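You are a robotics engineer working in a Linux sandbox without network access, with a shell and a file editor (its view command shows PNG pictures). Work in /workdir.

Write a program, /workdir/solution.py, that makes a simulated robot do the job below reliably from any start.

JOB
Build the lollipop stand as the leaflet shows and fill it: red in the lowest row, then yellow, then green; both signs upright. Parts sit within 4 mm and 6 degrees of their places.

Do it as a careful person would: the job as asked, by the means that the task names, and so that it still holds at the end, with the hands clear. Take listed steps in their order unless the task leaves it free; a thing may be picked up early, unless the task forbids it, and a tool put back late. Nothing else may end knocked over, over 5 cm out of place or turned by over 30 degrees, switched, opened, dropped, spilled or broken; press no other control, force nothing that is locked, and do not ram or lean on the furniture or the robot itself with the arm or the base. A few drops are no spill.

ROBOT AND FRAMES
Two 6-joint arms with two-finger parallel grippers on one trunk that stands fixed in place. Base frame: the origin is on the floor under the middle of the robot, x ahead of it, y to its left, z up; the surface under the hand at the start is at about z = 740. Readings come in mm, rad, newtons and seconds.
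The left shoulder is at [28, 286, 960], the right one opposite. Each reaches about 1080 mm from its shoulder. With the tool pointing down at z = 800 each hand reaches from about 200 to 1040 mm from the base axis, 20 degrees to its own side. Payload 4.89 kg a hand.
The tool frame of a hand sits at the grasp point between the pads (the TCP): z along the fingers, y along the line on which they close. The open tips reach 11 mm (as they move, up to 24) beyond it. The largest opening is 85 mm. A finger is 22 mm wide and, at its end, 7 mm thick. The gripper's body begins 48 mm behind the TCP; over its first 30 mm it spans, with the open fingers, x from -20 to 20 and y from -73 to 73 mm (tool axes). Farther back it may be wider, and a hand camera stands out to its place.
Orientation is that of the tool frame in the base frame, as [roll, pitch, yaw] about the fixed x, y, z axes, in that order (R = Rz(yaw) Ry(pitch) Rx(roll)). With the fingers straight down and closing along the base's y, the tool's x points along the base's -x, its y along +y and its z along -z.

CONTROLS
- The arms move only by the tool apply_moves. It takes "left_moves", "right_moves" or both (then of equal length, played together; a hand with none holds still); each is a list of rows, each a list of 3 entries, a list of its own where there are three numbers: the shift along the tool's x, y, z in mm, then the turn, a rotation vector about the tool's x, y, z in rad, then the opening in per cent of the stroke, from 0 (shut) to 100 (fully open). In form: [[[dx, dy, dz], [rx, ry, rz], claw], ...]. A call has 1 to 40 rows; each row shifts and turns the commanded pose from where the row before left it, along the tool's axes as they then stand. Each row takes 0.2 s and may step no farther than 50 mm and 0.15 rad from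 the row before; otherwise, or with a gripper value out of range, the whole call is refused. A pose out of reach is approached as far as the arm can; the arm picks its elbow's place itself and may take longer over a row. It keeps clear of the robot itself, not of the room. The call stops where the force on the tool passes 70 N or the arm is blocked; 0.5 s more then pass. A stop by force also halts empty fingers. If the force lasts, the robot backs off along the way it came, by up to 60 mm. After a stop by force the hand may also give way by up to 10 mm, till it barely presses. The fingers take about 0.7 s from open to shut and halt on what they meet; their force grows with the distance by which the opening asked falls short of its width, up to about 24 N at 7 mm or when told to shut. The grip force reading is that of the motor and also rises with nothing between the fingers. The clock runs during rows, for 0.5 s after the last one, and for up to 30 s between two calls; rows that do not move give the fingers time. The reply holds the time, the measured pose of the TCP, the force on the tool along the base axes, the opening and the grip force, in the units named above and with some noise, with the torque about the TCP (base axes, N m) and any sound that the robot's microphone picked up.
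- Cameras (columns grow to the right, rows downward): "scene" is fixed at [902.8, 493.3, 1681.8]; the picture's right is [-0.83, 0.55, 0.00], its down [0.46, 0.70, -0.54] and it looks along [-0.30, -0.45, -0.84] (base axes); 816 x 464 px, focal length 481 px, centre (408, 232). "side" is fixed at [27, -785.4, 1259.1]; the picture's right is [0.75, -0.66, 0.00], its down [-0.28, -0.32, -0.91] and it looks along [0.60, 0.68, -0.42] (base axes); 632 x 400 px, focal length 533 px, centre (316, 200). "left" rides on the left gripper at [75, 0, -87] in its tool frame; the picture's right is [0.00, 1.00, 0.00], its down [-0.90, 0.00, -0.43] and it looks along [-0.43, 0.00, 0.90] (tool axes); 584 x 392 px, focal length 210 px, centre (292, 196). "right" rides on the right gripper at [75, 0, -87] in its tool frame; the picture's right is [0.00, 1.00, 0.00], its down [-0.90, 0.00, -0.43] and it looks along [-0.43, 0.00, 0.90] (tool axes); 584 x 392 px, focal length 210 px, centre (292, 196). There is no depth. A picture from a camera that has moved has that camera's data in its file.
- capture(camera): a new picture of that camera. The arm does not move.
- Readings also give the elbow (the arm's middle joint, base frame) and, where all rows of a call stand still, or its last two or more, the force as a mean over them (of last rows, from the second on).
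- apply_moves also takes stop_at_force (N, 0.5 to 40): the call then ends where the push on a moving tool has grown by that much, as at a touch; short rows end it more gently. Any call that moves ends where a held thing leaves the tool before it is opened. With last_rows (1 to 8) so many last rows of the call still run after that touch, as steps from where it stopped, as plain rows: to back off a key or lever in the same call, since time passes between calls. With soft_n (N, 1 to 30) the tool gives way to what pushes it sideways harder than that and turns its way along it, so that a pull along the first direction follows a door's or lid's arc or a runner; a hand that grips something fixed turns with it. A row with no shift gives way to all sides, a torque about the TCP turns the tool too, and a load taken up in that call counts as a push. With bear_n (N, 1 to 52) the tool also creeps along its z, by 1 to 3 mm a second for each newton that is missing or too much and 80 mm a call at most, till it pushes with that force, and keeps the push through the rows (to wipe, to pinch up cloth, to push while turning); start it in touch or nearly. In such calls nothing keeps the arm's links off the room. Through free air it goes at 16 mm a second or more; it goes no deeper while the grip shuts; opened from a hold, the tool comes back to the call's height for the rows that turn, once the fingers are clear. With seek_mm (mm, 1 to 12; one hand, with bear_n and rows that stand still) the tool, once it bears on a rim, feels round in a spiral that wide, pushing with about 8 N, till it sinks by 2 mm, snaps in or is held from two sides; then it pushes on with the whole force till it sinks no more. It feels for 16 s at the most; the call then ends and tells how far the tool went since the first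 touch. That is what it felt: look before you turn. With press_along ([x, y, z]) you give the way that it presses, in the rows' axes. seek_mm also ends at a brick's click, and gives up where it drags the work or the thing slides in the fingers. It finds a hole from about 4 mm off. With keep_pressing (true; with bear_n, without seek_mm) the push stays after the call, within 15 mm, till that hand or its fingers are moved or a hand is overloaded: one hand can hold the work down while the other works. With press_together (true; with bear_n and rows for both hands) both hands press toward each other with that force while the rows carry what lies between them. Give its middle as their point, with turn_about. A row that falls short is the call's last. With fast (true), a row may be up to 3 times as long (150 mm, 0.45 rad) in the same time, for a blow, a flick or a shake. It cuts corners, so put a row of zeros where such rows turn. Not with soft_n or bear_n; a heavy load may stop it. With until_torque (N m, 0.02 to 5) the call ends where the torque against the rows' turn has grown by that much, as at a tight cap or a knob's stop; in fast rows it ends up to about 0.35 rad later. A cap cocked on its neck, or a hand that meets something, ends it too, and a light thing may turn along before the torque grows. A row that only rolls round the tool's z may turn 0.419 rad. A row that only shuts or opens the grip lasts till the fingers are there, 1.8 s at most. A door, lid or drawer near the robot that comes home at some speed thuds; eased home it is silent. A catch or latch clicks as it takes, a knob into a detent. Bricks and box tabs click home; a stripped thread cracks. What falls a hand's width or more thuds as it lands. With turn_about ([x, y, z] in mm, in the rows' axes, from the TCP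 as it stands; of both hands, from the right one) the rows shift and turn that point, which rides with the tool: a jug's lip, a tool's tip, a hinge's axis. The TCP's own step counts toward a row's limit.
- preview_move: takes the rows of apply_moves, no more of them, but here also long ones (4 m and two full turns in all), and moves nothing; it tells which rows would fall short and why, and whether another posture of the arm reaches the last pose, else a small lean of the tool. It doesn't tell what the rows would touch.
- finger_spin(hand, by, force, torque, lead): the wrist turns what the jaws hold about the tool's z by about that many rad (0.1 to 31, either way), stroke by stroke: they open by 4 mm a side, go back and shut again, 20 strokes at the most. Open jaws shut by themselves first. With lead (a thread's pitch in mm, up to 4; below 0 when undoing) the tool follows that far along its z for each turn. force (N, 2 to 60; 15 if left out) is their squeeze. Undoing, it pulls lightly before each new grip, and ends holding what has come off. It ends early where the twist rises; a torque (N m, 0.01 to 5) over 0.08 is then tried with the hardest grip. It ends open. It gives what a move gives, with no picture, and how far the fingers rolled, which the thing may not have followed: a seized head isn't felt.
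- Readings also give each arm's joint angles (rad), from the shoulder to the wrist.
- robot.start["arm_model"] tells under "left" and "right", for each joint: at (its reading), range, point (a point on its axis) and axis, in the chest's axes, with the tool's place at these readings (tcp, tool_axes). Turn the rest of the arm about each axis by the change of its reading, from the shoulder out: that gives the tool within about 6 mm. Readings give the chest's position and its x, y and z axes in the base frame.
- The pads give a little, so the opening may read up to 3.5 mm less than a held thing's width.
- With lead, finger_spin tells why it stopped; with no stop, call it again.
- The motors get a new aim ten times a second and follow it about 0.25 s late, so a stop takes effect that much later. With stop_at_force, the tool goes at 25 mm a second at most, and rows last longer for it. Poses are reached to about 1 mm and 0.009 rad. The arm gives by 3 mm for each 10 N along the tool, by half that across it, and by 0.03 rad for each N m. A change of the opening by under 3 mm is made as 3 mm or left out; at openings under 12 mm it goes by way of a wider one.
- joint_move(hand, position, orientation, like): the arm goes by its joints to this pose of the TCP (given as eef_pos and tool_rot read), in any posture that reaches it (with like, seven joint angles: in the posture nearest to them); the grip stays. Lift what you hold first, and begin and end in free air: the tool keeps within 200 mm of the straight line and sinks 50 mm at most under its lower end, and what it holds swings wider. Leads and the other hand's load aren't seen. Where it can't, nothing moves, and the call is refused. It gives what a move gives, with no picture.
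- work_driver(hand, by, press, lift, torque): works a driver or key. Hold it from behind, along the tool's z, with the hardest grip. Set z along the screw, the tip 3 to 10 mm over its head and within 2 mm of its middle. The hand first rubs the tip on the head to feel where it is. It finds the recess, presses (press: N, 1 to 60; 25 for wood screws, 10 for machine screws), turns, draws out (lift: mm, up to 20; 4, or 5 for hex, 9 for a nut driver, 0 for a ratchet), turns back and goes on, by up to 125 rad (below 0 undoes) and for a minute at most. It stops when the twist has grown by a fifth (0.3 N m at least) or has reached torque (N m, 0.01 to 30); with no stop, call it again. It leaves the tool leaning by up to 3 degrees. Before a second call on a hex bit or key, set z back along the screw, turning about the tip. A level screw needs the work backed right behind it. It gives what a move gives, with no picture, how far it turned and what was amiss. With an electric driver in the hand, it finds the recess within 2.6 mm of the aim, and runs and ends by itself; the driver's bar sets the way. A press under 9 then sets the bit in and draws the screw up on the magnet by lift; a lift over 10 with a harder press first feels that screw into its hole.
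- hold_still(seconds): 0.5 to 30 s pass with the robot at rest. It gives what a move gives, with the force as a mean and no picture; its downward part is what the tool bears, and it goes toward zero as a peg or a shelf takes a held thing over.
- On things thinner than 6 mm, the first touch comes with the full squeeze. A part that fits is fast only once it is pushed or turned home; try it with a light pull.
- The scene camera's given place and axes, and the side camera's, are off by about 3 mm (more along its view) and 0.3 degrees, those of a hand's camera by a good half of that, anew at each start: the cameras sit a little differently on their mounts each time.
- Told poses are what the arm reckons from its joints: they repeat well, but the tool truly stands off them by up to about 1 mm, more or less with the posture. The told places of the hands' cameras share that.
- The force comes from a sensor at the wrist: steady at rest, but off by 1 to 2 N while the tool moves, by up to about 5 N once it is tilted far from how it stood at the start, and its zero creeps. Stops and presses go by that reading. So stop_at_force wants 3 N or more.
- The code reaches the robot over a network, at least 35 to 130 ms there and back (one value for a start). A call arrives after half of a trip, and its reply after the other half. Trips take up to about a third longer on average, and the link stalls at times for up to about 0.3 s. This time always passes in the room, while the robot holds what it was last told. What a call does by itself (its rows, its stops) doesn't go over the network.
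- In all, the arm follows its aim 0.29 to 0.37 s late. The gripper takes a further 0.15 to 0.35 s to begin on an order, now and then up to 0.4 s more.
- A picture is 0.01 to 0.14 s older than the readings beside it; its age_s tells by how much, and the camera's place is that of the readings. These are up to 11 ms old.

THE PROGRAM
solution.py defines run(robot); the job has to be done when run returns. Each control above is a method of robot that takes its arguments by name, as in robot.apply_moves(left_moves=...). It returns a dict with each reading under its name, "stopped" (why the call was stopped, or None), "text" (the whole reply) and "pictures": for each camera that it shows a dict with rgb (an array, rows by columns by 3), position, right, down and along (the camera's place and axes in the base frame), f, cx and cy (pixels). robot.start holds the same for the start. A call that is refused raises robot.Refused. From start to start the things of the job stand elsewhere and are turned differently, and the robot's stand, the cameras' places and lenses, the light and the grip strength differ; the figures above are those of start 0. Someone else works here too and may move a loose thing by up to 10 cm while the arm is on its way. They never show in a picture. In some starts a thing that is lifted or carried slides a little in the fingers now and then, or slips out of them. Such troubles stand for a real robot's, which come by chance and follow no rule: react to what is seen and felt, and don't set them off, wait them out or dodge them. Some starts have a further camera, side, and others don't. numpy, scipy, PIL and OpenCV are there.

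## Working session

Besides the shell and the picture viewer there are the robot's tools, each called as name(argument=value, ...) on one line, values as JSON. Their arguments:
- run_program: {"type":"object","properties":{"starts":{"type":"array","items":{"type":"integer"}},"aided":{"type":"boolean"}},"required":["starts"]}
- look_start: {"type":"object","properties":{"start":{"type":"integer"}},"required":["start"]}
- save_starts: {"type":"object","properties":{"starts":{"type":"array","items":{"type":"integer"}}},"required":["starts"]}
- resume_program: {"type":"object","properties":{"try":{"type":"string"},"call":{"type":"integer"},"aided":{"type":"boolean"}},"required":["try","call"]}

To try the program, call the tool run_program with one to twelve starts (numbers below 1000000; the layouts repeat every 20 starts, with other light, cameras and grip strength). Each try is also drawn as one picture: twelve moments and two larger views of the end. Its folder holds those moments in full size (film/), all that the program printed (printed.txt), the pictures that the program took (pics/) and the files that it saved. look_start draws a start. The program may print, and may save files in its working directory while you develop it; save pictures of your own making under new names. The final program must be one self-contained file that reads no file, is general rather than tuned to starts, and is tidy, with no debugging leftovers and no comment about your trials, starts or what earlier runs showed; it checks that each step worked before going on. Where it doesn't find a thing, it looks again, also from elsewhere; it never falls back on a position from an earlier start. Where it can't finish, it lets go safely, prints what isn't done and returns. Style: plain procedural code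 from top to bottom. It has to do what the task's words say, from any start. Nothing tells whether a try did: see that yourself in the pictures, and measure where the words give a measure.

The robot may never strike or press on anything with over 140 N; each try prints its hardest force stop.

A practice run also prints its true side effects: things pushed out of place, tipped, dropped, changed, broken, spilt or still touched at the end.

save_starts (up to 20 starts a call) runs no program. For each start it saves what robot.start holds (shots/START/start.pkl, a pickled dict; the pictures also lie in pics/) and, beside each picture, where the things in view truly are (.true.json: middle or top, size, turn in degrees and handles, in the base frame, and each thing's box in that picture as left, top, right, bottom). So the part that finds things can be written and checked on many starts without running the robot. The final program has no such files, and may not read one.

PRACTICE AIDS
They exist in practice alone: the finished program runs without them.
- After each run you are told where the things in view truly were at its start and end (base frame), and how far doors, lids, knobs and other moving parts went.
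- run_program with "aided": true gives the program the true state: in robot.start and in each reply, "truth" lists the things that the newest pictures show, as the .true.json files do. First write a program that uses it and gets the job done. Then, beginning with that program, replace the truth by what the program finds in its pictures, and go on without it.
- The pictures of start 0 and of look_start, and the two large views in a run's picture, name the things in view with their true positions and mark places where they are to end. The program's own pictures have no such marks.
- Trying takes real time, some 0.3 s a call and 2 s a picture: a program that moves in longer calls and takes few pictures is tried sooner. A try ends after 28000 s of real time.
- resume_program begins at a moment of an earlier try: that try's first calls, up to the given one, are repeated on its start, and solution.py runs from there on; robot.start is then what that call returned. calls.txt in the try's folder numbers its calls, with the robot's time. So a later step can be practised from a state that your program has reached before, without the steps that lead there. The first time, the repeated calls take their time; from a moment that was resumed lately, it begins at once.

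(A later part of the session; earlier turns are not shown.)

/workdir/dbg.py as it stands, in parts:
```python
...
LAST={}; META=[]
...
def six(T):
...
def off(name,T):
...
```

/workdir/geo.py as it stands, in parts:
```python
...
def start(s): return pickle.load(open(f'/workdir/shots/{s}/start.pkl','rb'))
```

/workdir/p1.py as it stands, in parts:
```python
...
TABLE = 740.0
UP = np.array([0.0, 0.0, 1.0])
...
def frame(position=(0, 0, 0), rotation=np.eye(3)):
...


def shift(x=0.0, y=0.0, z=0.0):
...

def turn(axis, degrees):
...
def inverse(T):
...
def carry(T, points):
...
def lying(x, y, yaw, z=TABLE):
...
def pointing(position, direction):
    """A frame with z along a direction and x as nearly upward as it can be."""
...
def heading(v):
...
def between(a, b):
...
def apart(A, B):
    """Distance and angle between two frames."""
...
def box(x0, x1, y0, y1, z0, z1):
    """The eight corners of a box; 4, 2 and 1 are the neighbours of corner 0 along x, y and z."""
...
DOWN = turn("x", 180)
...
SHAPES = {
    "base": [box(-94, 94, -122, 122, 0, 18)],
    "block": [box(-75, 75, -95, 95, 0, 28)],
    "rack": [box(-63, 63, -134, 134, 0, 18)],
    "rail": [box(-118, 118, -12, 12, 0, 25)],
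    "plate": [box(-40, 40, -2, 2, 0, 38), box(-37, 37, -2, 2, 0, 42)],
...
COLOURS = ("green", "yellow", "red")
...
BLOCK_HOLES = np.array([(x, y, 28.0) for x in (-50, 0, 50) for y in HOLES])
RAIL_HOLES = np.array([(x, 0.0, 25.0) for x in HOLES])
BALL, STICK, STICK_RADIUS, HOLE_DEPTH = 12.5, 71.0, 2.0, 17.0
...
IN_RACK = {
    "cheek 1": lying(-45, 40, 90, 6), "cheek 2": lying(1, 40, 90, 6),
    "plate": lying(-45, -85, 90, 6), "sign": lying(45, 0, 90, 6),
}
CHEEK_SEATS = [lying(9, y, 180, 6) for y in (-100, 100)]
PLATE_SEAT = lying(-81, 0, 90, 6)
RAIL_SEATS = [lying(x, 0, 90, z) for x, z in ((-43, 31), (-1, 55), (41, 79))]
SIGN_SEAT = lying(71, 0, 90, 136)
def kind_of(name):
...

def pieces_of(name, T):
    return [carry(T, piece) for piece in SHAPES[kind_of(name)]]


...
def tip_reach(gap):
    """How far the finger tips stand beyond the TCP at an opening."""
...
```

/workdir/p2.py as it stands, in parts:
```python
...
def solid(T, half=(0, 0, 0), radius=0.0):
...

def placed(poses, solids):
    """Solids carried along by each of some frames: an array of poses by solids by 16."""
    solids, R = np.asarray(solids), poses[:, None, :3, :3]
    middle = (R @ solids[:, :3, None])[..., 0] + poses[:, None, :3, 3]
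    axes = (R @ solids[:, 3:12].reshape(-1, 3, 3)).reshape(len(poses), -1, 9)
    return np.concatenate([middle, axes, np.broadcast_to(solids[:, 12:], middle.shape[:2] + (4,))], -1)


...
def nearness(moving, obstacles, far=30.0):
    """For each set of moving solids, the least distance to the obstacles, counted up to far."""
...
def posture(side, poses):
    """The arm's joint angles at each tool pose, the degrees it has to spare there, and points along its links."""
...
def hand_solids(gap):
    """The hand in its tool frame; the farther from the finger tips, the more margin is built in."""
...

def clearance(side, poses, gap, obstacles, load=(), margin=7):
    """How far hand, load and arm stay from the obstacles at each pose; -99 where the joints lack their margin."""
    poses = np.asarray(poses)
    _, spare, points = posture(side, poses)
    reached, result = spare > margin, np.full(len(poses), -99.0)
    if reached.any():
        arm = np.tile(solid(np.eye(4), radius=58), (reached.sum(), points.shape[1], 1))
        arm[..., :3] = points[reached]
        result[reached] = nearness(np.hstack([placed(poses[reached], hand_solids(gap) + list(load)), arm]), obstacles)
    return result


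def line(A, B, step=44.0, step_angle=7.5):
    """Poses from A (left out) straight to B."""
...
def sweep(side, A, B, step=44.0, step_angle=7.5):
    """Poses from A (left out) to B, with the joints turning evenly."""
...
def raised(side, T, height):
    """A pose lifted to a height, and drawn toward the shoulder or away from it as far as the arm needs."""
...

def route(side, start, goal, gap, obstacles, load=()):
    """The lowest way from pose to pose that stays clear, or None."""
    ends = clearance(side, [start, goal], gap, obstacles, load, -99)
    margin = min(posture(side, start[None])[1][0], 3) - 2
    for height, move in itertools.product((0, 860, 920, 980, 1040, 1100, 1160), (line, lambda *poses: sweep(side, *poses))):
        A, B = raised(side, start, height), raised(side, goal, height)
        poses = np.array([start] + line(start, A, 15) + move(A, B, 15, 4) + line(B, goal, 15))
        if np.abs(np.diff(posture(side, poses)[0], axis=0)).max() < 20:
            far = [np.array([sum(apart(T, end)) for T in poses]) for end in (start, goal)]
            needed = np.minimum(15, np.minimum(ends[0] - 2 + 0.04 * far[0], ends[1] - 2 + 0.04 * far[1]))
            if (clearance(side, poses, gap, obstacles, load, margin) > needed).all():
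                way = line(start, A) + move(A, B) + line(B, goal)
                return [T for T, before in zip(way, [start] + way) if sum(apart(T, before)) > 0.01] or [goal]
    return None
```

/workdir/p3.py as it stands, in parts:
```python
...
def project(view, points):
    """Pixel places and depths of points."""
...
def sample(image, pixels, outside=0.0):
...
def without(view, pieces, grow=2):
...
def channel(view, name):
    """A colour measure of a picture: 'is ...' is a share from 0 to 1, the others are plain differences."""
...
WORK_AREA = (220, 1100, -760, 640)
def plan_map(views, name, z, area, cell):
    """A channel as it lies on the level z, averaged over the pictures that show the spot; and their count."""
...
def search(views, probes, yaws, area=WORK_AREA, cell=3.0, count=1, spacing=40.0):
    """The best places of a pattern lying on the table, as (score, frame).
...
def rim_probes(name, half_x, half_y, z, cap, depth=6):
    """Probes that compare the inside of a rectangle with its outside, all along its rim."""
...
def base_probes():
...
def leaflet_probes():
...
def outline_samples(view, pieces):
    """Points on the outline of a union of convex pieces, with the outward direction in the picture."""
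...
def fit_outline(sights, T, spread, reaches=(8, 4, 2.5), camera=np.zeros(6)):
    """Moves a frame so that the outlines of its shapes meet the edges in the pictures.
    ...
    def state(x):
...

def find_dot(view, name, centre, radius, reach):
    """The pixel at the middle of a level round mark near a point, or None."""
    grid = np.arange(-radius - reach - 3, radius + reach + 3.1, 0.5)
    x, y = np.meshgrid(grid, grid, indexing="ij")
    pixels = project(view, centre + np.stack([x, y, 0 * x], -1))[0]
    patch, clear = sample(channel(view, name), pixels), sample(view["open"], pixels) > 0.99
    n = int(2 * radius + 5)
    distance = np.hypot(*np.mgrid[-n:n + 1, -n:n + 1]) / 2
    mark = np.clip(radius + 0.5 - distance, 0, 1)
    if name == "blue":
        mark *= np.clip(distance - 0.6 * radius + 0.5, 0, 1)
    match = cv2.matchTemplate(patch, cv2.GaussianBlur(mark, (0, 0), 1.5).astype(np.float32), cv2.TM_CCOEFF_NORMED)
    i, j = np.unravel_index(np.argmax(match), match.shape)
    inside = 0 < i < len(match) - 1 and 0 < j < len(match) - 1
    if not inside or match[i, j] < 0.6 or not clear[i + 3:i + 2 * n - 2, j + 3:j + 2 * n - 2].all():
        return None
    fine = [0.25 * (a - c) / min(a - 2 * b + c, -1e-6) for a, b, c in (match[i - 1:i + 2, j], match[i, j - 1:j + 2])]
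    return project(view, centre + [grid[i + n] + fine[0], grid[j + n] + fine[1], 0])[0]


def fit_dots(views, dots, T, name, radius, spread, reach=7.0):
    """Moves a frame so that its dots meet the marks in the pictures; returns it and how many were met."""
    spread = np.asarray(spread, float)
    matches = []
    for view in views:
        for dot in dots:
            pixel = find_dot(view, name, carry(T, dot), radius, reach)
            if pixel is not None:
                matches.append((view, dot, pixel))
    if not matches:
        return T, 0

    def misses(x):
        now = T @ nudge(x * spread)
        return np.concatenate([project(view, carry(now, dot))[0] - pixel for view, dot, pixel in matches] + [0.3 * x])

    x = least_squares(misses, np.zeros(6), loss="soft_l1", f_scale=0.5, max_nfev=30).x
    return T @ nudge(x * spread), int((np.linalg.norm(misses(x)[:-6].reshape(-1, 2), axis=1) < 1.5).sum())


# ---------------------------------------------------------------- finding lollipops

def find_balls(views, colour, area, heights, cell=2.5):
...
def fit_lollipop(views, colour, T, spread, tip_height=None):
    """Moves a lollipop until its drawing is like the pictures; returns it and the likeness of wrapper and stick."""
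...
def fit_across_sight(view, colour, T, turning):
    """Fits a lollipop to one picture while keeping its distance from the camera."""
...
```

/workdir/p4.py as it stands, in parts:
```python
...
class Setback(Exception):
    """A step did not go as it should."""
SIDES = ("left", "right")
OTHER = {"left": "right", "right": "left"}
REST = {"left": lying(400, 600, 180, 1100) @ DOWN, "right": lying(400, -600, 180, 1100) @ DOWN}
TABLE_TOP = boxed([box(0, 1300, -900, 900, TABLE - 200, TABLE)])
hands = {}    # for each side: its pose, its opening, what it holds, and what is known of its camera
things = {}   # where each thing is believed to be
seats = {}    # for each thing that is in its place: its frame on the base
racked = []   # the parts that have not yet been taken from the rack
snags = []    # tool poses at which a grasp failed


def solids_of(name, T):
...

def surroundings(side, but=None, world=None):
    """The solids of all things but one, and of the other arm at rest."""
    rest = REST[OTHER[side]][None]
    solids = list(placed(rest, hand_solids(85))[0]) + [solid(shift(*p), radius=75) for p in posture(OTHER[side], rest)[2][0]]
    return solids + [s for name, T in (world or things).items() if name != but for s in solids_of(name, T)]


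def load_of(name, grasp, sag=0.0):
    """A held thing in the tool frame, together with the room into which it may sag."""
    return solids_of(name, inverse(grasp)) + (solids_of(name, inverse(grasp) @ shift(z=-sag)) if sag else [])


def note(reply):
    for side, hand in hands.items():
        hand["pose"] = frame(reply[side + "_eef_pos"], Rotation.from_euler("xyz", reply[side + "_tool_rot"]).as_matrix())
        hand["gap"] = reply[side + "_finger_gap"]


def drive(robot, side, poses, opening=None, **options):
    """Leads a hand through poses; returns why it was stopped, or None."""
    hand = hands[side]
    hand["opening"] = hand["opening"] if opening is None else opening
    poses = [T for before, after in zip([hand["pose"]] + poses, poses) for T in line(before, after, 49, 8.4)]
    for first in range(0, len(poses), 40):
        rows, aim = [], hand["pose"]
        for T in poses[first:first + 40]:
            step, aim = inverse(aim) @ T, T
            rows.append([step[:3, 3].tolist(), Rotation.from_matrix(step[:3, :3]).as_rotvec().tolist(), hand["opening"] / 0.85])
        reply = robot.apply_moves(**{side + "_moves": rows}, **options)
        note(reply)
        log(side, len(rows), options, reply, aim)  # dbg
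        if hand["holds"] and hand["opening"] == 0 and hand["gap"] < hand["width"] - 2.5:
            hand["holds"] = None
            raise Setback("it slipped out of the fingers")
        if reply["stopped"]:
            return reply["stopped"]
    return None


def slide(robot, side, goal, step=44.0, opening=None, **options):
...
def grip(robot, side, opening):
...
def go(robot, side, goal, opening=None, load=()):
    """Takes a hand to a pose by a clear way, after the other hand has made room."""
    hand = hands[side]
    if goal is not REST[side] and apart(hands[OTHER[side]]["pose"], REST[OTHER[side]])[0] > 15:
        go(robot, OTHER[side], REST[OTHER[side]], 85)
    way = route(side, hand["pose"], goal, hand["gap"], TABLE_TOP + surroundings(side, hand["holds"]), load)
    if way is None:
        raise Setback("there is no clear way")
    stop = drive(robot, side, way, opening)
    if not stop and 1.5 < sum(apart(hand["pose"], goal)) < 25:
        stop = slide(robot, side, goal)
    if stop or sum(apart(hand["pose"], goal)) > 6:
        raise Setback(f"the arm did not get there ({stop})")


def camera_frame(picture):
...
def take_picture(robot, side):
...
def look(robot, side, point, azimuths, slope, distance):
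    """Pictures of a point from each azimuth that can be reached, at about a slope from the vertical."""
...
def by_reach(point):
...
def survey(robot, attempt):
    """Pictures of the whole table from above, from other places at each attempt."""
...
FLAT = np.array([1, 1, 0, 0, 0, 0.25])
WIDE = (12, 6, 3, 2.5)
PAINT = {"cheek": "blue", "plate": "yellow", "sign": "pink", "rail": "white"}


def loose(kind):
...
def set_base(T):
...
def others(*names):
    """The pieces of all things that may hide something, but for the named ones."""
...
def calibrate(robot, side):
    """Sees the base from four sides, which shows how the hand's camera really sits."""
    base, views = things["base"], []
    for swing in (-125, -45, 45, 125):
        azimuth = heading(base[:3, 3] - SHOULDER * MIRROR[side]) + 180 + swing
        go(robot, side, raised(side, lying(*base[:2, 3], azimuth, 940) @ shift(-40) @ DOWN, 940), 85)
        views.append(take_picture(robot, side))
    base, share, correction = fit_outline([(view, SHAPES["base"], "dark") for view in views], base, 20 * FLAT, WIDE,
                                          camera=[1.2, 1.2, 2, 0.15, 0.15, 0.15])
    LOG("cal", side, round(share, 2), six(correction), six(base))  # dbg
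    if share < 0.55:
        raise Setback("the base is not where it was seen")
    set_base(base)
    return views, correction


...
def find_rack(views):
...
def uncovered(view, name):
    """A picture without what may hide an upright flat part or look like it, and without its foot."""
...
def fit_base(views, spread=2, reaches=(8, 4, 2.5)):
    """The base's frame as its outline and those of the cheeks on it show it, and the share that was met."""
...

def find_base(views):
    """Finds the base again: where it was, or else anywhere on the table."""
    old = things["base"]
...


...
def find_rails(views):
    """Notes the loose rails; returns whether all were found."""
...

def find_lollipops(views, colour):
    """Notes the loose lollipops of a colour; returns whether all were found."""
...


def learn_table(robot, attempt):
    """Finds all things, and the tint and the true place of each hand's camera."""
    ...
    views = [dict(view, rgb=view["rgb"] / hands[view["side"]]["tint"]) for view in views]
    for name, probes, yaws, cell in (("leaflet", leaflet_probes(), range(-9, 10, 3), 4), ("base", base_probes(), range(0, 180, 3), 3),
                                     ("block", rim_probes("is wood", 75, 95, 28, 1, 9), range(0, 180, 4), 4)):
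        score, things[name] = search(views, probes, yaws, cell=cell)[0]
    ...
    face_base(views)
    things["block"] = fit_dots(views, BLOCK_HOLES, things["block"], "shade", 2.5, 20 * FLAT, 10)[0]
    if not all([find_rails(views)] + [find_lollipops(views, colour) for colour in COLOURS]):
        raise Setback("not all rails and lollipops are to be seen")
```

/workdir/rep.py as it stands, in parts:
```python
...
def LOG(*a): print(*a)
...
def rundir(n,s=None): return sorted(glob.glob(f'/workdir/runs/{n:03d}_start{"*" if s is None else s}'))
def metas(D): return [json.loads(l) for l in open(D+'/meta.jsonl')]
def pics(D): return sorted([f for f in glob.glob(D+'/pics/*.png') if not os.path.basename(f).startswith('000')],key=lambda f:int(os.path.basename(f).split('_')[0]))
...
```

View /workdir/v/a.png

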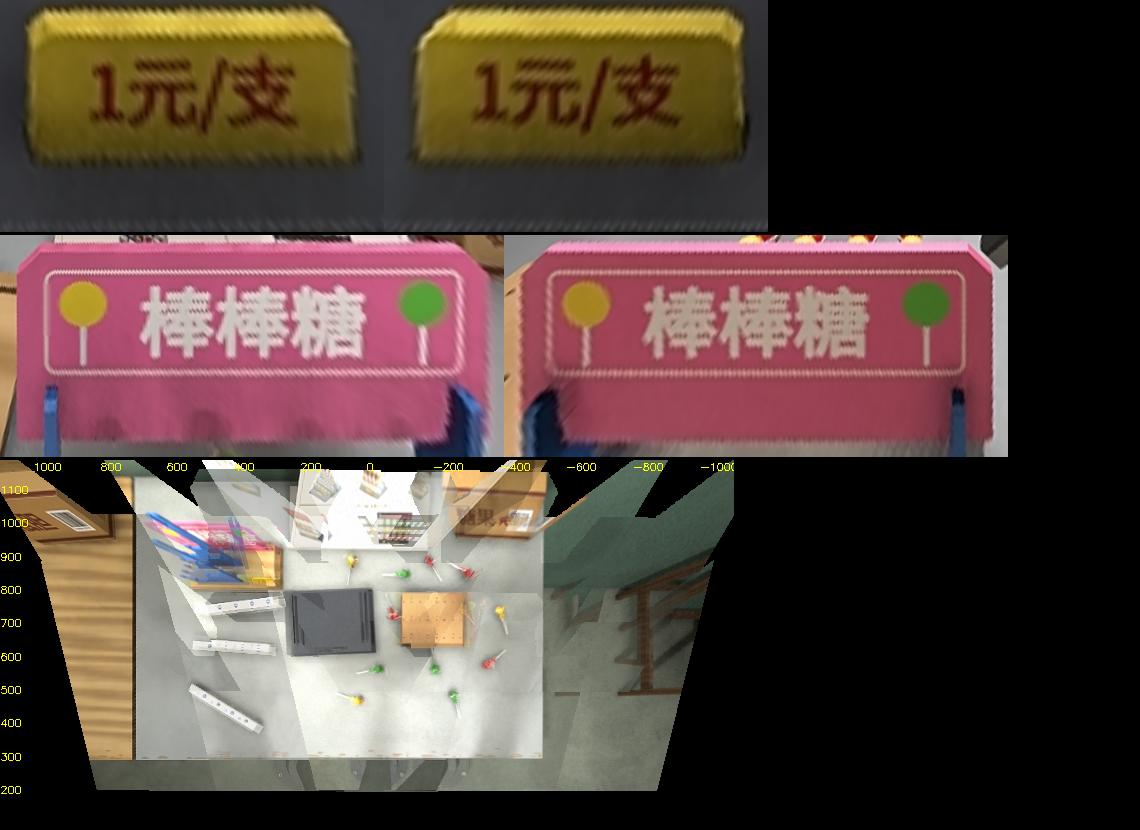

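```bash
cd /workdir && python - <<'EOF'
s=open('p2.py').read()
i=s.index('def route(')
s=s[:i]+'''def route(side, start, goal, gap, obstacles, load=()):
    """The lowest way from pose to pose that stays clear, or None."""
    ends = clearance(side, [start, goal], gap, obstacles, load, -99) - 2
    margin = min(posture(side, start[None])[1][0], 3) - 2
    for height, move in itertools.product((0, 860, 920, 980, 1040, 1100, 1160), (line, lambda *poses: sweep(side, *poses))):
        A, B = raised(side, start, height), raised(side, goal, height)
        up, across, down = [start] + line(start, A, 15), move(A, B, 15, 4), line(B, goal, 15)
        poses = np.array(up + across + down)
        if np.abs(np.diff(posture(side, poses)[0], axis=0)).max() < 20:
            growing = [min(ends + 0.04 * np.array([sum(apart(T, A)), sum(apart(T, B))])) for T in across]
            needed = np.minimum(15, [ends[0]] * len(up) + growing + [ends[1]] * len(down))
            if (clearance(side, poses, gap, obstacles, load, margin) > needed).all():
                way = line(start, A) + move(A, B) + line(B, goal)
                return [T for T, before in zip(way, [start] + way) if sum(apart(T, before)) > 0.01] or [goal]
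    return None
'''
s=s.replace('''def placed(poses, solids):''','''def corners_of(body):
    half = body[12:15] + body[15]
    return carry(frame(body[:3], body[3:12].reshape(3, 3)), box(*np.ravel([-half, half], "F")))


def placed(poses, solids):''')
s=s.replace('''def clearance(side,''','''def arm_solids(side, pose, gap):
    return list(placed(pose[None], hand_solids(gap))[0]) + [solid(shift(*p), radius=70) for p in posture(side, pose[None])[2][0]]


def clearance(side,''')
open('p2.py','w').write(s)

s=open('p1.py').read()
s=s.replace('''def pieces_of(name, T):''','''def middle_of(name):
    corners = np.vstack(SHAPES[kind_of(name)])
    return (corners.min(0) + corners.max(0)) / 2


def turned(name, axis, degrees):
    """A turn of a part about an axis through its middle."""
    return shift(*middle_of(name)) @ turn(axis, degrees) @ shift(*-middle_of(name))


def pieces_of(name, T):''')
open('p1.py','w').write(s)

s=open('p3.py').read()
s=s.replace('''def find_dot(view, name, centre, radius, reach):
    """The pixel at the middle of a level round mark near a point, or None."""
    grid = np.arange(-radius - reach - 3, radius + reach + 3.1, 0.5)
    x, y = np.meshgrid(grid, grid, indexing="ij")
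    pixels = project(view, centre + np.stack([x, y, 0 * x], -1))[0]
''','''def find_dot(view, name, spot, radius, reach):
    """The pixel at the middle of a round mark that lies in a frame's plane near its origin, or None."""
    if between(spot[:3, 2], view["at"][:3, 3] - spot[:3, 3]) > 68:
        return None
    grid = np.arange(-radius - reach - 3, radius + reach + 3.1, 0.5)
    x, y = np.meshgrid(grid, grid, indexing="ij")
    pixels = project(view, carry(spot, np.stack([x, y, 0 * x], -1)))[0]
''')
s=s.replace('return project(view, centre + [grid[i + n] + fine[0], grid[j + n] + fine[1], 0])[0]','return project(view, carry(spot, [grid[i + n] + fine[0], grid[j + n] + fine[1], 0]))[0]')
s=s.replace('pixel = find_dot(view, name, carry(T, dot), radius, reach)','pixel = find_dot(view, name, T @ shift(*dot), radius, reach)')
s=s.replace('''# ---------------------------------------------------------------- finding lollipops
''','''# ---------------------------------------------------------------- finding a part that lies anyhow

PAINT = {"cheek": "blue", "plate": "yellow", "sign": "pink"}


def scattered(frames, kind, count, shifts, turns, chance):
    """So many copies of the frames, each shifted and turned about the part's middle at random."""
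    changes = np.tile(np.eye(4), (count, 1, 1))
    changes[:, :3, :3] = Rotation.from_rotvec(chance.normal(size=(count, 3)) * turns, degrees=True).as_matrix()
    changes[:, :3, 3] = middle_of(kind) - changes[:, :3, :3] @ middle_of(kind) + chance.normal(size=(count, 3)) * shifts
    return np.resize(frames, (count, 4, 4)) @ changes


def likely_frames(views, kind, chance):
    """Frames from which to begin the search for a part: where its colour shows, or for a rail, a light bar."""
    if kind == "rail":
        return np.array([shift(z=z - 25) @ T for z in (25, 37, 55, 80, 105)
                         for _, T in search(views, rim_probes("white", 118, 12, z, 25), range(0, 180, 3), cell=4, count=4)])
    levels = np.array([3, 20, 45, 75, 130, 180])
    maps = [plan_map(views, "is " + PAINT[kind], TABLE + z, WORK_AREA, 4) for z in levels]
    weights = np.array([cv2.blur(share * (count > 1), (7, 7)) for share, count in maps], float) ** 6 + 1e-30
    k, i, j = np.unravel_index(chance.choice(weights.size, 12000, p=weights.ravel() / weights.sum()), weights.shape)
    attitudes = chance.uniform(-180, 180, (len(k), 3))
    attitudes[::3, :2], attitudes[1::3, 1] = 0, 0
    attitudes[1::3, 0] = np.copysign(90, attitudes[1::3, 0])
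    frames = np.tile(np.eye(4), (len(k), 1, 1))
    frames[:, :3, :3] = Rotation.from_euler("xyz", attitudes, degrees=True).as_matrix()
    frames[:, :3, 3] = np.c_[WORK_AREA[0] + 4 * i, WORK_AREA[2] + 4 * j, TABLE + levels[k]] - frames[:, :3, :3] @ middle_of(kind)
    return frames


def hunt(views, kind, frames=None):
    """The frame in which a part's rim best parts its colour from the surroundings, and how well it does."""
    chance = np.random.default_rng(len(views))
    frames = likely_frames(views, kind, chance) if frames is None else frames
    name, contrast, facing = ("white", 25, UP) if kind == "rail" else ("is " + PAINT[kind], 0.8, np.array([0, 1, 0]))
    eye = pointing(middle_of(kind) + 5000 * facing, -facing)
    rim, outward = outline_samples({"at": eye, "f": 5000, "centre": 0}, SHAPES[kind])
    pick = np.flatnonzero(rim[:, 2] > 13)
    pick = pick[np.linspace(0, len(pick) - 1, 32).astype(int)]
    rim, outward = rim[pick] * (1, 0.0 + (kind == "rail"), 1), outward[pick] @ eye[:3, :2].T
    for reach in (10, 8, 7, 6, 5, 4, 3, 2, 1.5, 1, 0.5):
        if len(frames) < 3000:
            turns = reach * (np.array([0, 0.5, 0.5]) if kind == "rail" else 60 / np.linalg.norm(middle_of(kind) + [30, 0, 0]))
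            frames = np.vstack([frames, scattered(frames, kind, 3000, 0.6 * reach, turns, chance)])
        depth = 2.5 + 0.4 * reach
        points = np.array([rim - depth * outward, rim + depth * outward])[:, None] @ frames[:, :3, :3].transpose(0, 2, 1) + frames[:, None, :3, 3]
        total, count = 0, 0.5
        for view in views:
            pixels = project(view, points)[0]
            inside, outside = sample(cv2.GaussianBlur(channel(view, name), (0, 0), 0.2 * reach + 0.3), pixels)
            seen = (sample(view["open"], pixels) > 0.99).all(0)
            total, count = total + seen * np.clip((inside - outside) / contrast, -1, 1), count + seen
        sunk = np.maximum(TABLE - 3 - (np.vstack(SHAPES[kind]) @ frames[:, 2, :3].T).min(0) - frames[:, 2, 3], 0)
        scores = (total / count).mean(1) - 0.02 * sunk - (frames[:, 2, 2] < -0.9)
        frames = frames[np.argsort(-scores)[:int(15 * reach)]]
    return frames[0], scores.max()


def print_upward(views, kind, T):
    """A sign's frame, turned if need be so that its print lies in the upper part."""
    half, _, height = np.max(SHAPES[kind], (0, 1))

    def paint_below(T):
        points = carry(T, [(x * half, 0, z * height) for x in np.linspace(-0.6, 0.6, 30) for z in (0.18, 0.24, 0.3)])
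        pixels = [project(view, points)[0] for view in views]
        return np.mean(np.concatenate([sample(channel(view, "is " + PAINT[kind]), p)[sample(view["open"], p) > 0.99]
                                       for view, p in zip(views, pixels)] + [[0]]))

    return T if T[2, 2] > 0.9 else max((T, T @ turned(kind, "y", 180)), key=paint_below)


# ---------------------------------------------------------------- finding lollipops
''')
open('p3.py','w').write(s)

s=open('p4.py').read()
s=s.replace('''PAINT = {"cheek": "blue", "plate": "yellow", "sign": "pink", "rail": "white"}
''','')
i=s.index('def surroundings('); j=s.index('def drive(')
s=s[:i]+'''def surroundings(side, but=None, world=None):
    """The solids of all things but one, and of the other arm, which rests unless it holds something."""
    other = hands[OTHER[side]]
    arm = arm_solids(OTHER[side], other["pose"] if other["holds"] else REST[OTHER[side]], 85)
    return arm + [s for name, T in (world or things).items() if name != but for s in solids_of(name, T)]


def load_of(name, grasp):
    """A held thing in the tool frame; a flat part together with the room into which it may slide."""
    sags = (0, 25) if kind_of(name) in PAINT and abs(grasp[1, 1]) > 0.9 else (0,)
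    return [s for sag in sags for s in solids_of(name, inverse(grasp) @ shift(z=-sag))]


def note(reply):
    for side, hand in hands.items():
        hand["pose"] = frame(reply[side + "_eef_pos"], Rotation.from_euler("xyz", reply[side + "_tool_rot"]).as_matrix())
        hand["gap"] = reply[side + "_finger_gap"]
        if hand["holds"]:
            things[hand["holds"]] = hand["pose"] @ inverse(hand["grasp"])


'''+s[j:]
i=s.index('def go('); j=s.index('    if way is None:')
s=s[:i]+'''def go(robot, side, goal, opening=None):
    """Takes a hand to a pose by a clear way, after the other hand has made room."""
    hand, other = hands[side], hands[OTHER[side]]
    if goal is not REST[side] and not other["holds"] and apart(other["pose"], REST[OTHER[side]])[0] > 15:
        go(robot, OTHER[side], REST[OTHER[side]], 85)
    load = load_of(hand["holds"], hand["grasp"]) if hand["holds"] else ()
    way = route(side, hand["pose"], goal, hand["gap"], TABLE_TOP + surroundings(side, hand["holds"]), load)
'''+s[j:]
s=s.replace('''        go(robot, side, raised(side, lying(*base[:2, 3], azimuth, 940) @ shift(-40) @ DOWN, 940), 85)
        views.append(take_picture(robot, side))
''','''        poses = np.array([lying(*base[:2, 3], azimuth + change, 940) @ shift(-40) @ DOWN for change in (0, 15, -15, 30, -30)])
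        for pose in poses[clearance(side, poses, 85, surroundings(side), margin=3) > 15][:1]:
            go(robot, side, pose, 85)
            views.append(take_picture(robot, side))
''')
s=s.replace('''snags = []    # tool poses at which a grasp failed
''','''fallen = []   # the parts that were found lying anyhow
snags = []    # tool poses at which a grasp failed
''')
s=s.replace('''def find_lollipops(views, colour):''','''def find_fallen(robot, name, views):
    """Finds a part that may lie anyhow: roughly in the pictures of the table, then from close by."""
    kind = kind_of(name)
    alike = [other for other in things if other != name and (kind == "rail" or kind_of(other) not in ("base", "rack", "block"))]
    hiding = [piece for other in alike if other != "base" for piece in pieces_of(other, things[other])]
    views = [without(view, hiding) for view in views]
    things[name], score = hunt(views, kind)
    LOG("hunt", name, round(score, 2), six(things[name]))  # dbg
    middle = carry(things[name], middle_of(name))
    close = look(robot, by_reach(middle)[0], middle, heading(things[name][:3, 0]) + np.array([55, 125, 235, 305]), 40, 270)
    close = [without(view, hiding) for view in close]
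    T, score = hunt(views + close, kind)
    if kind == "rail":
        rolled = [fit_dots(close, RAIL_HOLES, T @ turned(name, "x", roll), "blue", 6, (5, 5, 5, 3, 3, 3)) for roll in (180, 0, 90, -90, 45, -45)]
        T = max(rolled, key=lambda fit: fit[1] * (fit[1] >= 3))[0] if max(fit[1] for fit in rolled) >= 3 else T @ turned(name, "x", 180)
        LOG("rolls", [fit[1] for fit in rolled])  # dbg
    elif kind != "cheek":
        T = print_upward(close, kind, T)
    LOG("hunt", name, round(score, 2), six(T), T[2, :3].round(2).tolist(), off(name, T))  # dbg
    if score < 0.3:
        del things[name]
        raise Setback("it is not to be seen")
    things[name] = T
    fallen.append(name)


def find_lollipops(views, colour):''')
s=s.replace('''def find_base(views):''','''def find_block(views):
    score, block = search(views, rim_probes("is wood", 75, 95, 28, 1, 9), range(0, 180, 4), cell=4)[0]
    LOG("block", round(score, 2), six(block))  # dbg
    if score < 0.55:
        raise Setback("the block is not to be seen")
    things["block"] = fit_dots(views, BLOCK_HOLES, block, "shade", 2.5, 20 * FLAT, 10)[0]


def find_base(views):''')
s=s.replace('''    for name, probes, yaws, cell in (("leaflet", leaflet_probes(), range(-9, 10, 3), 4), ("base", base_probes(), range(0, 180, 3), 3),
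                                     ("block", rim_probes("is wood", 75, 95, 28, 1, 9), range(0, 180, 4), 4)):''','''    for name, probes, yaws, cell in (("leaflet", leaflet_probes(), range(-9, 10, 3), 4), ("base", base_probes(), range(0, 180, 3), 3)):''')
s=s.replace('''    things["block"] = fit_dots(views, BLOCK_HOLES, things["block"], "shade", 2.5, 20 * FLAT, 10)[0]
''','''    find_block(views)
''')
open('p4.py','w').write(s)
EOF
cat > p5.py <<'EOF'

# ---------------------------------------------------------------- choosing a grasp
# A grasp is (cost, the tool's frame in the thing's frame, opening before it, width held).

STAND_OFF = 70.0
RISE = {"cheek": 50, "plate": 50, "rail": 50, "sign": 68, "green": 45, "yellow": 45, "red": 45}
MOUTH = {"cheek": 12, "plate": 12, "rail": 13, "sign": 30}


def face_grasps(kind):
    """Grasps from above on a part's faces; deep ones near its centre of mass cost least."""
    width, middle, heights, offsets, openings = {
        "cheek": (6, -21, (54, 58, 62, 66, 70), (0,), (20, 15)), "plate": (4, 0, (25, 30), (0, 18, -18), (20, 14)),
        "rail": (24, 0, (12.5, 16, 20), (0, 20, -20, 46, -46), (40, 32)), "sign": (4, 0, (48, 56, 64), (0,), (20, 14)),
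    }[kind]
    return [(0.25 * (z - heights[0]) + 0.06 * abs(offset) + 0.04 * abs(tilt) + 0.15 * (openings[0] - opening),
             shift(middle + offset, 0, z) @ turn("z", flip) @ turn("y", tilt) @ DOWN @ shift(z=-14), opening, width)
            for z in heights for offset in offsets for tilt in (0, 15, -15, 25, -25, 45, -45) for flip in (0, 180) for opening in openings]


def edge_grasps(kind, slants):
    """Grasps on the side edges of a part that lies on its face, with the hand slanted toward the part's top."""
    spans = {"cheek": ((0, -41, 82, 62), (2, -62, 125, 20)), "plate": ((0, 0, 33, 80),)}.get(kind, ())
    grasps = []
    for (cost, x, z, width), face, slant, flip, depth in itertools.product(spans, (1, -1), slants, (90, -90), (6, 0.5)):
        G = turn("x", face * (slant - 90)) @ turn("z", flip) @ DOWN
        corner = min(carry(G, [(a, 0, tip_reach(width)) for a in (-11, 11)]), key=lambda point: face * point[1] - 0.01 * point[2])
        grasps.append((6 + cost + 0.05 * abs(slant) - 0.2 * depth, shift(*([x, -face * depth, z] - corner)) @ G, min(width + 12, 85), width))
    return grasps


def by_edges(way):
    return abs(way["grasp"][0, 1]) > 0.9 and kind_of(way["name"]) in PAINT


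def placing_grasps(kind):
    """Grasps from which a thing can be put in its place; a lollipop's are on the ball, slanted from its stick."""
    if kind not in COLOURS:
        return face_grasps(kind) + edge_grasps(kind, (20, 32, 45))
    return [(0.06 * abs(slant - 43) + 2.0 * bool(flip) + 0.15 * (40 - opening),
             turn("z", roll) @ turn("y", -slant) @ shift(3, 0, -16) @ turn("z", flip), opening, 25)
            for slant in (31, 41, 51, 61) for roll in range(0, 360, 15) for flip in (0, 180) for opening in (40, 33)]


def moving_grasps(name):
    """All grasps by which a thing can be taken as it lies."""
    kind, T = kind_of(name), things[name]
    if kind in PAINT:
        return edge_grasps(kind, (0, 20, -20, 40, -40))
    if kind == "rail":
        return [(0.03 * abs(x) + 0.04 * abs(tilt) + 0.15 * (40 - opening), turned(name, "x", rail_roll(name)) @ shift(x, 0, 17)
                 @ turn("z", flip) @ turn("y", tilt) @ DOWN @ shift(z=-24), opening, 24.5)
                for x in range(-75, 76, 15) for tilt in (0, 20, -20) for flip in (0, 180) for opening in (40, 32)]
    leans = [(0, 0)] + list(itertools.product((18, 36), range(0, 360, 45)))
    grasps = [(0.02 * lean + 0.4 * (depth - 16) + 0.15 * (40 - opening), inverse(T) @ shift(*T[:3, 3]) @ turn("z", toward)
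               @ turn("y", lean) @ turn("z", roll) @ DOWN @ shift(z=-depth), opening, 25)
              for lean, toward in leans for roll in range(0, 360, 20) for depth in (16, 22, 26) for opening in (40, 32)]
    return grasps + [(1.5 + 0.05 * (along - 38) + 0.15 * (20 - opening), shift(z=along) @ turn("z", roll) @ turn("y", -slant)
                      @ shift(z=-21) @ turn("z", flip), opening, 4)
                     for along in (38, 50, 60) for slant in (81, 100) for roll in range(-30, 31, 15) for flip in (0, 180) for opening in (20, 13)]


def rail_roll(name):
    """The quarter turns about its length that a rail lacks to be upright."""
    return max((0, 90, -90, 180), key=lambda roll: (things[name] @ turn("x", roll))[2, 2])


def release_opening(width):
    return float(np.clip(width + 8, 14, 85))


def room_at(side, poses, opening, width, obstacles, own=()):
    """The least clearance of a hand that comes to each pose open and leaves it upward shut, or the other way round."""
    poses = np.array(poses)
    room = np.where(clearance(side, poses, width, TABLE_TOP) > 0.3, 99.0, -99.0)
    steps = [(poses @ shift(z=-back), opening, obstacles + list(own)) for back in (0, 12, 25, 45, STAND_OFF)]
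    for moved, gap, solids in steps + [(shift(z=up) @ poses, width, obstacles) for up in (0, 25, 68)]:
        room[room > 0] = np.minimum(room[room > 0], clearance(side, moved[room > 0], gap, solids))
    return room


def rated_grasps(name, grasps, sides, world):
    """The grasps that are free, as (merit, side, grasp), the best first."""
    T, rated = world[name], []
    for side, sizes in itertools.product(sides, {grasp[2:] for grasp in grasps}):
        group = [grasp for grasp in grasps if grasp[2:] == sizes and (T @ grasp[1])[2, 2] < -0.35]
        if group:
            rooms = room_at(side, [T @ grasp[1] for grasp in group], *sizes, surroundings(side, name, world), solids_of(name, T))
            for room, grasp in zip(rooms, group):
                if room > 1:
                    tool = T @ grasp[1]
                    failures = sum(sum(apart(tool, snag)) < 25 for snag in snags)
                    rated.append((min(room, 7) - grasp[0] - 3 * abs(tool[2, 1]) - 0.5 * sides.index(side) - 3 * failures, side, grasp))
    return sorted(rated, key=lambda entry: -entry[0])


def plan(name, grasps, targets, sides=None, world=None, rated=None):
    """The best way to bring a thing to one of the targets, or None."""
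    world, best = world or things, None
    rise = shift(z=RISE[kind_of(name)])
    for merit, side, (_, G, opening, width) in (rated or rated_grasps(name, grasps, sides or by_reach(world[name][:3, 3]), world))[:60]:
        if best and merit <= best["merit"]:
            break
        obstacles, ends = surroundings(side, name, world), [target @ G for target in targets]
        rooms = room_at(side, ends, release_opening(width), width, obstacles)
        merits = np.where(rooms > 1.5, merit - np.maximum(4 - rooms, 0) - np.linspace(0, 2, len(targets)) * (len(targets) > 2), -99)
        for k in np.argsort(-merits)[:3]:
            if rooms[k] < 1.5 or best and merits[k] <= best["merit"]:
                break
            if route(side, rise @ world[name] @ G, rise @ ends[k], width, TABLE_TOP + obstacles, load_of(name, G)):
                best = {"name": name, "side": side, "grasp": G, "opening": opening, "width": width, "target": targets[k], "merit": merits[k]}
    return best


def best_plan(names, targets):
    plans = [plan(name, placing_grasps(kind_of(name)), targets) for name in names]
    return max((way for way in plans if way), key=lambda way: way["merit"], default=None)


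def spare_places(name, world):
    """Free places where a thing could be laid on the table, the nearest first.

    A rail that is not upright is set on its edge, so that it tips a quarter turn toward upright.
    """
    kind = kind_of(name)
    if kind in COLOURS:
        rests, yaws = [pointing((0, 0, BALL), (np.sqrt(STICK ** 2 - (BALL - STICK_RADIUS) ** 2), 0, STICK_RADIUS - BALL))], (0, 40, -40, 80, -80)
    else:
        rolls = (90, -90) if kind in PAINT else (52 * np.sign(rail_roll(name)) - rail_roll(name),)
        rests, yaws = [turn("x", roll) @ shift(*-middle_of(name)) for roll in rolls], range(0, 360, 30)
        rests = [shift(z=-np.min(pieces_of(name, rest), (0, 1))[2]) @ rest for rest in rests]
    spots = itertools.product(np.arange(420, things["leaflet"][0, 3] - 90, 40), np.arange(things["block"][1, 3] - 200, 400, 40))
    places = np.array([lying(x, y, yaw) @ rest for x, y in spots for yaw in yaws for rest in rests])
    places = places[nearness(placed(places, solids_of(name, np.eye(4))), surroundings("left", name, {**things, **world}), 60) > 45]
    far = np.linalg.norm(places[:, :3, 3] - things[name][:3, 3], axis=1)
    return places[np.argsort(far + np.random.default_rng(len(snags)).uniform(0, 150, len(far)))]


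def aside_plan(name, targets, world):
    """A way to lay a thing down where, in a world, it can be taken to one of the targets; or None."""
    kind, ways = kind_of(name), []
    rated = rated_grasps(name, moving_grasps(name), by_reach(things[name][:3, 3]), things)
    for place in spare_places(name, world)[:60] if rated else ():
        later = {"merit": 7} if kind == "rail" else plan(name, placing_grasps(kind), targets, world={**world, name: place})
        rolls = range(0, 360, 10) if kind in COLOURS else (0,)
        way = later and plan(name, None, [shift(z=1) @ place @ turn("z", roll) for roll in rolls], rated=rated[:20 + len(ways) * 10])
        if way:
            ways.append((way["merit"] + later["merit"], way))
            if len(ways) > 7 or later["merit"] > 6 and way["merit"] > rated[0][0] - 2:
                break
    return max(ways, key=lambda entry: entry[0], default=(0, None))[1]


# ---------------------------------------------------------------- taking and putting down

def last_look(robot, side, name):
    """Makes sure from the stand-off that a rail or a lollipop still lies where it was seen."""
    if kind_of(name) in COLOURS:
        T, wrapper, stick = fit_lollipop([take_picture(robot, side)], kind_of(name), things[name], (3, 3, 0, 1.5, 1.5))
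        LOG("pre", round(wrapper, 2), round(stick, 2), six(inverse(things[name]) @ T), off(name, T))  # dbg
        if wrapper < 0.7 or apart(T, things[name])[0] > 7:
            raise Setback("it is not where it was seen")
        things[name] = T
    elif kind_of(name) == "rail" and things[name][2, 2] > 0.9:
        if fit_dots([take_picture(robot, side)], RAIL_HOLES, things[name], "blue", 6, 2 * FLAT, 5)[1] < 2:
            raise Setback("it is not where it was seen")


def take(robot, way):
    """Goes to a thing, grips it and lifts it clear."""
    side, name = way["side"], way["name"]
    LOG("way", side, name, round(way["merit"], 1), six(way["grasp"]), way["opening"], things[name][:3, 3])  # dbg
    hand = hands[side]
    snags.append(things[name] @ way["grasp"])
    go(robot, side, snags[-1] @ shift(z=-STAND_OFF), way["opening"])
    last_look(robot, side, name)
    goal = things[name] @ way["grasp"]
    hand.update(width=way["width"], engaged=True)
    stop = slide(robot, side, goal @ shift(z=-45), stop_at_force=8) or slide(robot, side, goal, 8, stop_at_force=8)
    if stop and apart(hand["pose"], goal)[0] > 4:
        raise Setback("the fingers met something on their way")
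    if by_edges(way):
        advance = tip_reach(way["width"]) - tip_reach(way["opening"])
        lower(robot, side, shift(z=-5 - advance) @ goal, 4, 1)
        slide(robot, side, hand["pose"] @ shift(z=-advance - 0.3))
    if abs(grip(robot, side, 0) - way["width"]) > 2.5:
        raise Setback("the fingers did not close on it")
    snags.pop()
    grasp = way["grasp"] @ shift(*(carry(inverse(goal), hand["pose"][:3, 3]) * [1, 0, 1]))
    hand.update(holds=name, grasp=grasp, taken_from=things[name])
    if name in racked:
        racked.remove(name)
    if slide(robot, side, shift(z=RISE[kind_of(name)]) @ hand["pose"], 8):
        raise Setback("it did not come free")


def bring(robot, side, target):
    """Carries the held thing to a place above a target."""
    go(robot, side, shift(z=RISE[kind_of(hands[side]["holds"])]) @ target @ hands[side]["grasp"])


def lower(robot, side, goal, force=6, step=3):
    """Goes down to a pose, or until something is touched; returns the height that is left."""
    slide(robot, side, goal, step, stop_at_force=force)
    return hands[side]["pose"][2, 3] - goal[2, 3]


def let_go(robot, side):
    """Opens the fingers and draws the hand back."""
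    hand = hands[side]
    hand.update(holds=None, engaged=False)
    grip(robot, side, release_opening(max(hand["width"], hand["gap"] - 2)))
    slide(robot, side, hand["pose"] @ shift(z=-STAND_OFF), 12)


def put_down(robot, side, target):
    bring(robot, side, target)
    lower(robot, side, shift(z=-2) @ target @ hands[side]["grasp"], 4)
    let_go(robot, side)


def move_aside(robot, names, targets, world):
    """Lays one of the things down anew, so that it can be taken to one of the targets."""
    way = next(filter(None, (aside_plan(name, targets, world) for name in names)), None)
    if way is None:
        raise Setback("no grasp is free")
    take(robot, way)
    put_down(robot, way["side"], way["target"])
    if kind_of(way["name"]) in COLOURS:
        things[way["name"]] = pointing(way["target"][:3, 3] - UP, way["target"][:3, 2])


def recover(robot):
    """After a setback: puts back what a hand still holds, and frees the hands."""
    for side, hand in hands.items():
        try:
            if hand["holds"]:
                slide(robot, side, shift(z=25) @ hand["pose"], 8, stop_at_force=15)
                put_down(robot, side, hand["taken_from"])
        except Setback as trouble:
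            print(f"It could not be put back: {trouble}")
            if hand["holds"]:
                lower(robot, side, shift(z=TABLE - hand["pose"][2, 3]) @ hand["pose"])
        if hand["engaged"]:
            let_go(robot, side)
        if not route(side, hand["pose"], REST[side], hand["gap"], TABLE_TOP + surroundings(side)):
            slide(robot, side, shift(z=50) @ hand["pose"], 12, stop_at_force=8)


def find_again(robot, kind, attempt):
    """Looks over the whole table for the base and for the loose things."""
    views = survey(robot, attempt)
    find_base(views)
    find_block(views)
    if racked:
        find_rack(views)
    if kind in COLOURS:
        views += check_holes(robot)
    fallen.clear()
    while not find_rails(views) and kind == "rail" and not fallen:
        find_fallen(robot, next(f"rail {n}" for n in (1, 2, 3) if f"rail {n}" not in things), views)
        break
    for name in [name for name in IN_RACK if kind_of(name) == kind and name not in seats][:1]:
        find_fallen(robot, name, views)
    for colour in COLOURS:
        find_lollipops(views, colour)


# ---------------------------------------------------------------- building the stand

def fit_part(views, name):
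    """A part's frame as the pictures show it, and whether they show it well."""
    T, kind = things[name], kind_of(name)
    if kind == "rail":
        views = [without(view, others(*(n for n in things if kind_of(n) in ("cheek", "rail", "rack", "block"))), 1) for view in views]
        T, rings = fit_dots(views, RAIL_HOLES, T, "blue", 6, (5, 5, 5, 0.5, 4, 3))
        LOG("fit", name, rings, six(T), off(name, T))  # dbg
        return T, rings >= max(4, 2.4 * len(views))
    standing = T[2, 2] > 0.98 and not any(hand["holds"] for hand in hands.values())
    if standing:
        T = T @ turned(name, "x", np.degrees(np.arcsin(T[2, 1])) * -(kind == "plate"))
    sights = [(uncovered(view, name), SHAPES[kind], PAINT[kind]) for view in views]
    T, share, _ = fit_outline(sights, T, (5, 5, 5, 0.15 if standing and kind == "plate" else 2, 3, 3), WIDE)
    LOG("fit", name, round(share, 2), six(T), off(name, T))  # dbg
    return T, share > 0.5


def measure(robot, side, name):
    """Looks at a part from several sides and notes where it really is."""
    middle, along = carry(things[name], middle_of(name)), heading(things[name][:3, 0])
    if kind_of(name) == "rail":
        views = look(robot, side, middle, (along + 90, along - 90), 22, 200)
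    else:
        views = look(robot, side, middle, along + np.array([55, 125, 235, 305]), 38, 240)
    T, seen = fit_part(views, name)
    if not seen:
        raise Setback("it is not where it should be")
    things[name] = T
    return views


def check_base(views):
    """Notes the base's place as the pictures show it."""
    base, share = fit_base(views)
    if share < 0.45:
        raise Setback("the base is not where it was")
    set_base(base)


def see_held(robot, side):
    """Lets the other hand see how a flat part lies in the fingers, and where the base is from there."""
    hand, name = hands[side], hands[side]["holds"]
    middle, along = carry(things[name], middle_of(name)), heading(things[name][:3, 0])
    views = look(robot, OTHER[side], middle, along + np.array([50, 90, 130, 230, 270, 310]), 52, 300)
    go(robot, OTHER[side], REST[OTHER[side]], 85)
    views = [without(view, [corners_of(body) for body in arm_solids(side, hand["pose"], hand["gap"])], 1) for view in views]
    pivots = np.array([shift(z=-sag) @ hand["pose"] @ turn("y", angle) @ inverse(hand["grasp"]) for angle in range(-70, 71, 7) for sag in (0, 12, 25)])
    things[name] = hunt([without(view, others(name, "rack", "block")) for view in views], kind_of(name), pivots)[0]
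    things[name], seen = fit_part(views, name)
    LOG("peer", len(views), six(hand["grasp"] @ inverse(hand["pose"]) @ things[name]))  # dbg
    if not seen:
        raise Setback("it is not seen in the fingers")
    hand["grasp"] = inverse(things[name]) @ hand["pose"]
    check_base(views)


def see_held_rail(robot, side):
    """Sees how a rail lies in the fingers."""
    hand, view = hands[side], take_picture(robot, side)
    held, rings = fit_dots([view], RAIL_HOLES, view["tool"] @ inverse(hand["grasp"]), "blue", 6, (4, 0.3, 5, 0.2, 3, 0.3), 10)
    LOG("held", rings, six(hand["grasp"] @ inverse(view["tool"]) @ held), off("rail", held))  # dbg
    hand["grasp"] = inverse(held) @ view["tool"]


def across_cheeks(seat):
    """A seat that spans the cheeks, moved to where the cheeks really stand."""
    points = [carry(seats[name], carry(inverse(nominal), seat[:3, 3] + [0, nominal[1, 3], 0]))
              for name, nominal in zip(sorted((n for n in seats if kind_of(n) == "cheek"), key=lambda n: seats[n][1, 3]), CHEEK_SEATS)]
    return lying(*np.mean(points, 0)[:2], heading(points[1] - points[0]), seat[2, 3])


def sits(name, seat):
    """Whether a part is in a seat on the base, either way round."""
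    middle = shift(*middle_of(name))
    errors = [apart(things[name] @ middle, things["base"] @ seat @ turn("z", flip) @ middle) for flip in (0, 180)]
    return any(distance < 3.3 and angle < (4 if name == "plate" else 2.5) for distance, angle in errors)


def feel_in(robot, side, seat, tries):
    """Lowers the held part into its seat, at small offsets where it does not go straight in; returns whether it went in."""
    hand, kind = hands[side], kind_of(hands[side]["holds"])
    mouth, weight = MOUTH[kind], 1.1 if kind == "cheek" else 0.7
    offsets = sorted(itertools.product((0, -1.2, 1.2, -2.4, 2.4), (0, 1.1, -1.1, 2.2, -2.2)), key=lambda o: np.hypot(o[0], weight * o[1]))
    over = things["base"] @ seat @ hand["grasp"]
    slide(robot, side, shift(z=RISE[kind] - 3) @ over)
    if slide(robot, side, shift(z=mouth + 8) @ over, 2, stop_at_force=4):
        tries = 0
    for offset in offsets[:tries]:
        goal = things["base"] @ seat @ shift(*offset) @ hand["grasp"]
        slide(robot, side, shift(z=max(mouth + 3, hand["pose"][2, 3] - goal[2, 3] - 3 * (offset == (0, 0)))) @ goal)
        left = lower(robot, side, shift(z=-3) @ goal, 4, 1) - 3
        LOG("left", offset, round(left, 1), (inverse(things["base"] @ seat) @ things[hand["holds"]])[:2, 3])  # dbg
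        if left < (3 if kind == "rail" else 7):
            return True
        slide(robot, side, shift(z=3) @ hand["pose"])
    slide(robot, side, shift(z=RISE[kind]) @ over, 8)
    return False


def insert_part(robot, way):
    """Brings the held part to its seat and lets go of it there."""
    side, kind, seat = way["side"], kind_of(way["name"]), inverse(things["base"]) @ way["target"]
    for attempt in range(int(by_edges(way)), 3):
        bring(robot, side, things["base"] @ seat)
        if kind == "rail":
            see_held_rail(robot, side)
        elif attempt:
            see_held(robot, side)
            bring(robot, side, things["base"] @ seat)
        if feel_in(robot, side, seat, 15 if attempt else 7):
            return let_go(robot, side)
    raise Setback("it does not go in")


def fit_in(robot, kind, seat):
    """One attempt at putting a loose part of a kind in a seat."""
    def targets():
        return [things["base"] @ seat @ turn("z", flip) for flip in ((0,) if kind == "cheek" else (0, 180))]

    name = next((name for name in loose(kind) if sits(name, seat)), None)
    if name is None:
        names = [name for name in loose(kind) if name in fallen] or sorted(loose(kind))[:1 if kind == "cheek" else 3]
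        way = best_plan([name for name in names if kind != "rail" or rail_roll(name) == 0], targets())
        if way is None:
            move_aside(robot, names, targets(), things)
            raise Setback("it had to be laid down anew")
        name, side = way["name"], way["side"]
        check_base(look(robot, side, carry(things["base"], seat[:3, 3] * [0, 0, 0.5]), heading(things["base"][:3, 0]) + np.array([0, 120, 240]), 20, 280))
        measure(robot, side, name)
        way = plan(name, placing_grasps(kind), targets(), [side])
        if way is None:
            raise Setback("no grasp is free")
        take(robot, way)
        insert_part(robot, way)
        things[name] = way["target"]
    else:
        side = by_reach(things[name][:3, 3])[0]
    check_base(measure(robot, side, name))
    LOG("sits", six(inverse(things["base"] @ seat) @ things[name]))  # dbg
    if not sits(name, seat):
        raise Setback("it does not sit right")
    seats[name] = inverse(things["base"]) @ things[name]


# ---------------------------------------------------------------- filling the stand

def hole_seats():
    """For the lollipop of each hole, by its name: how it stands on the base. The top row comes first."""
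    rails = [seat if seat[1, 0] > 0 else seat @ turn("z", 180) for name, seat in seats.items() if kind_of(name) == "rail"]
    return {f"{colour} lollipop {n + 1}": shift(*carry(rail, hole + UP * (STICK - HOLE_DEPTH))) @ turn("z", 180) @ DOWN
            for colour, rail in zip(COLOURS, sorted(rails or RAIL_SEATS, key=lambda seat: -seat[2, 3])) for n, hole in enumerate(RAIL_HOLES)}


def stances(hole_name):
    """How a lollipop may be held over its hole: best from the front of the stand."""
    return [things["base"] @ hole_seats()[hole_name] @ turn("z", swing) for swing in sorted(range(-165, 181, 15), key=abs)]


def clear_site(robot):
    """Moves away the lollipops that the stand, once built, would hem in."""
    for colour in COLOURS:
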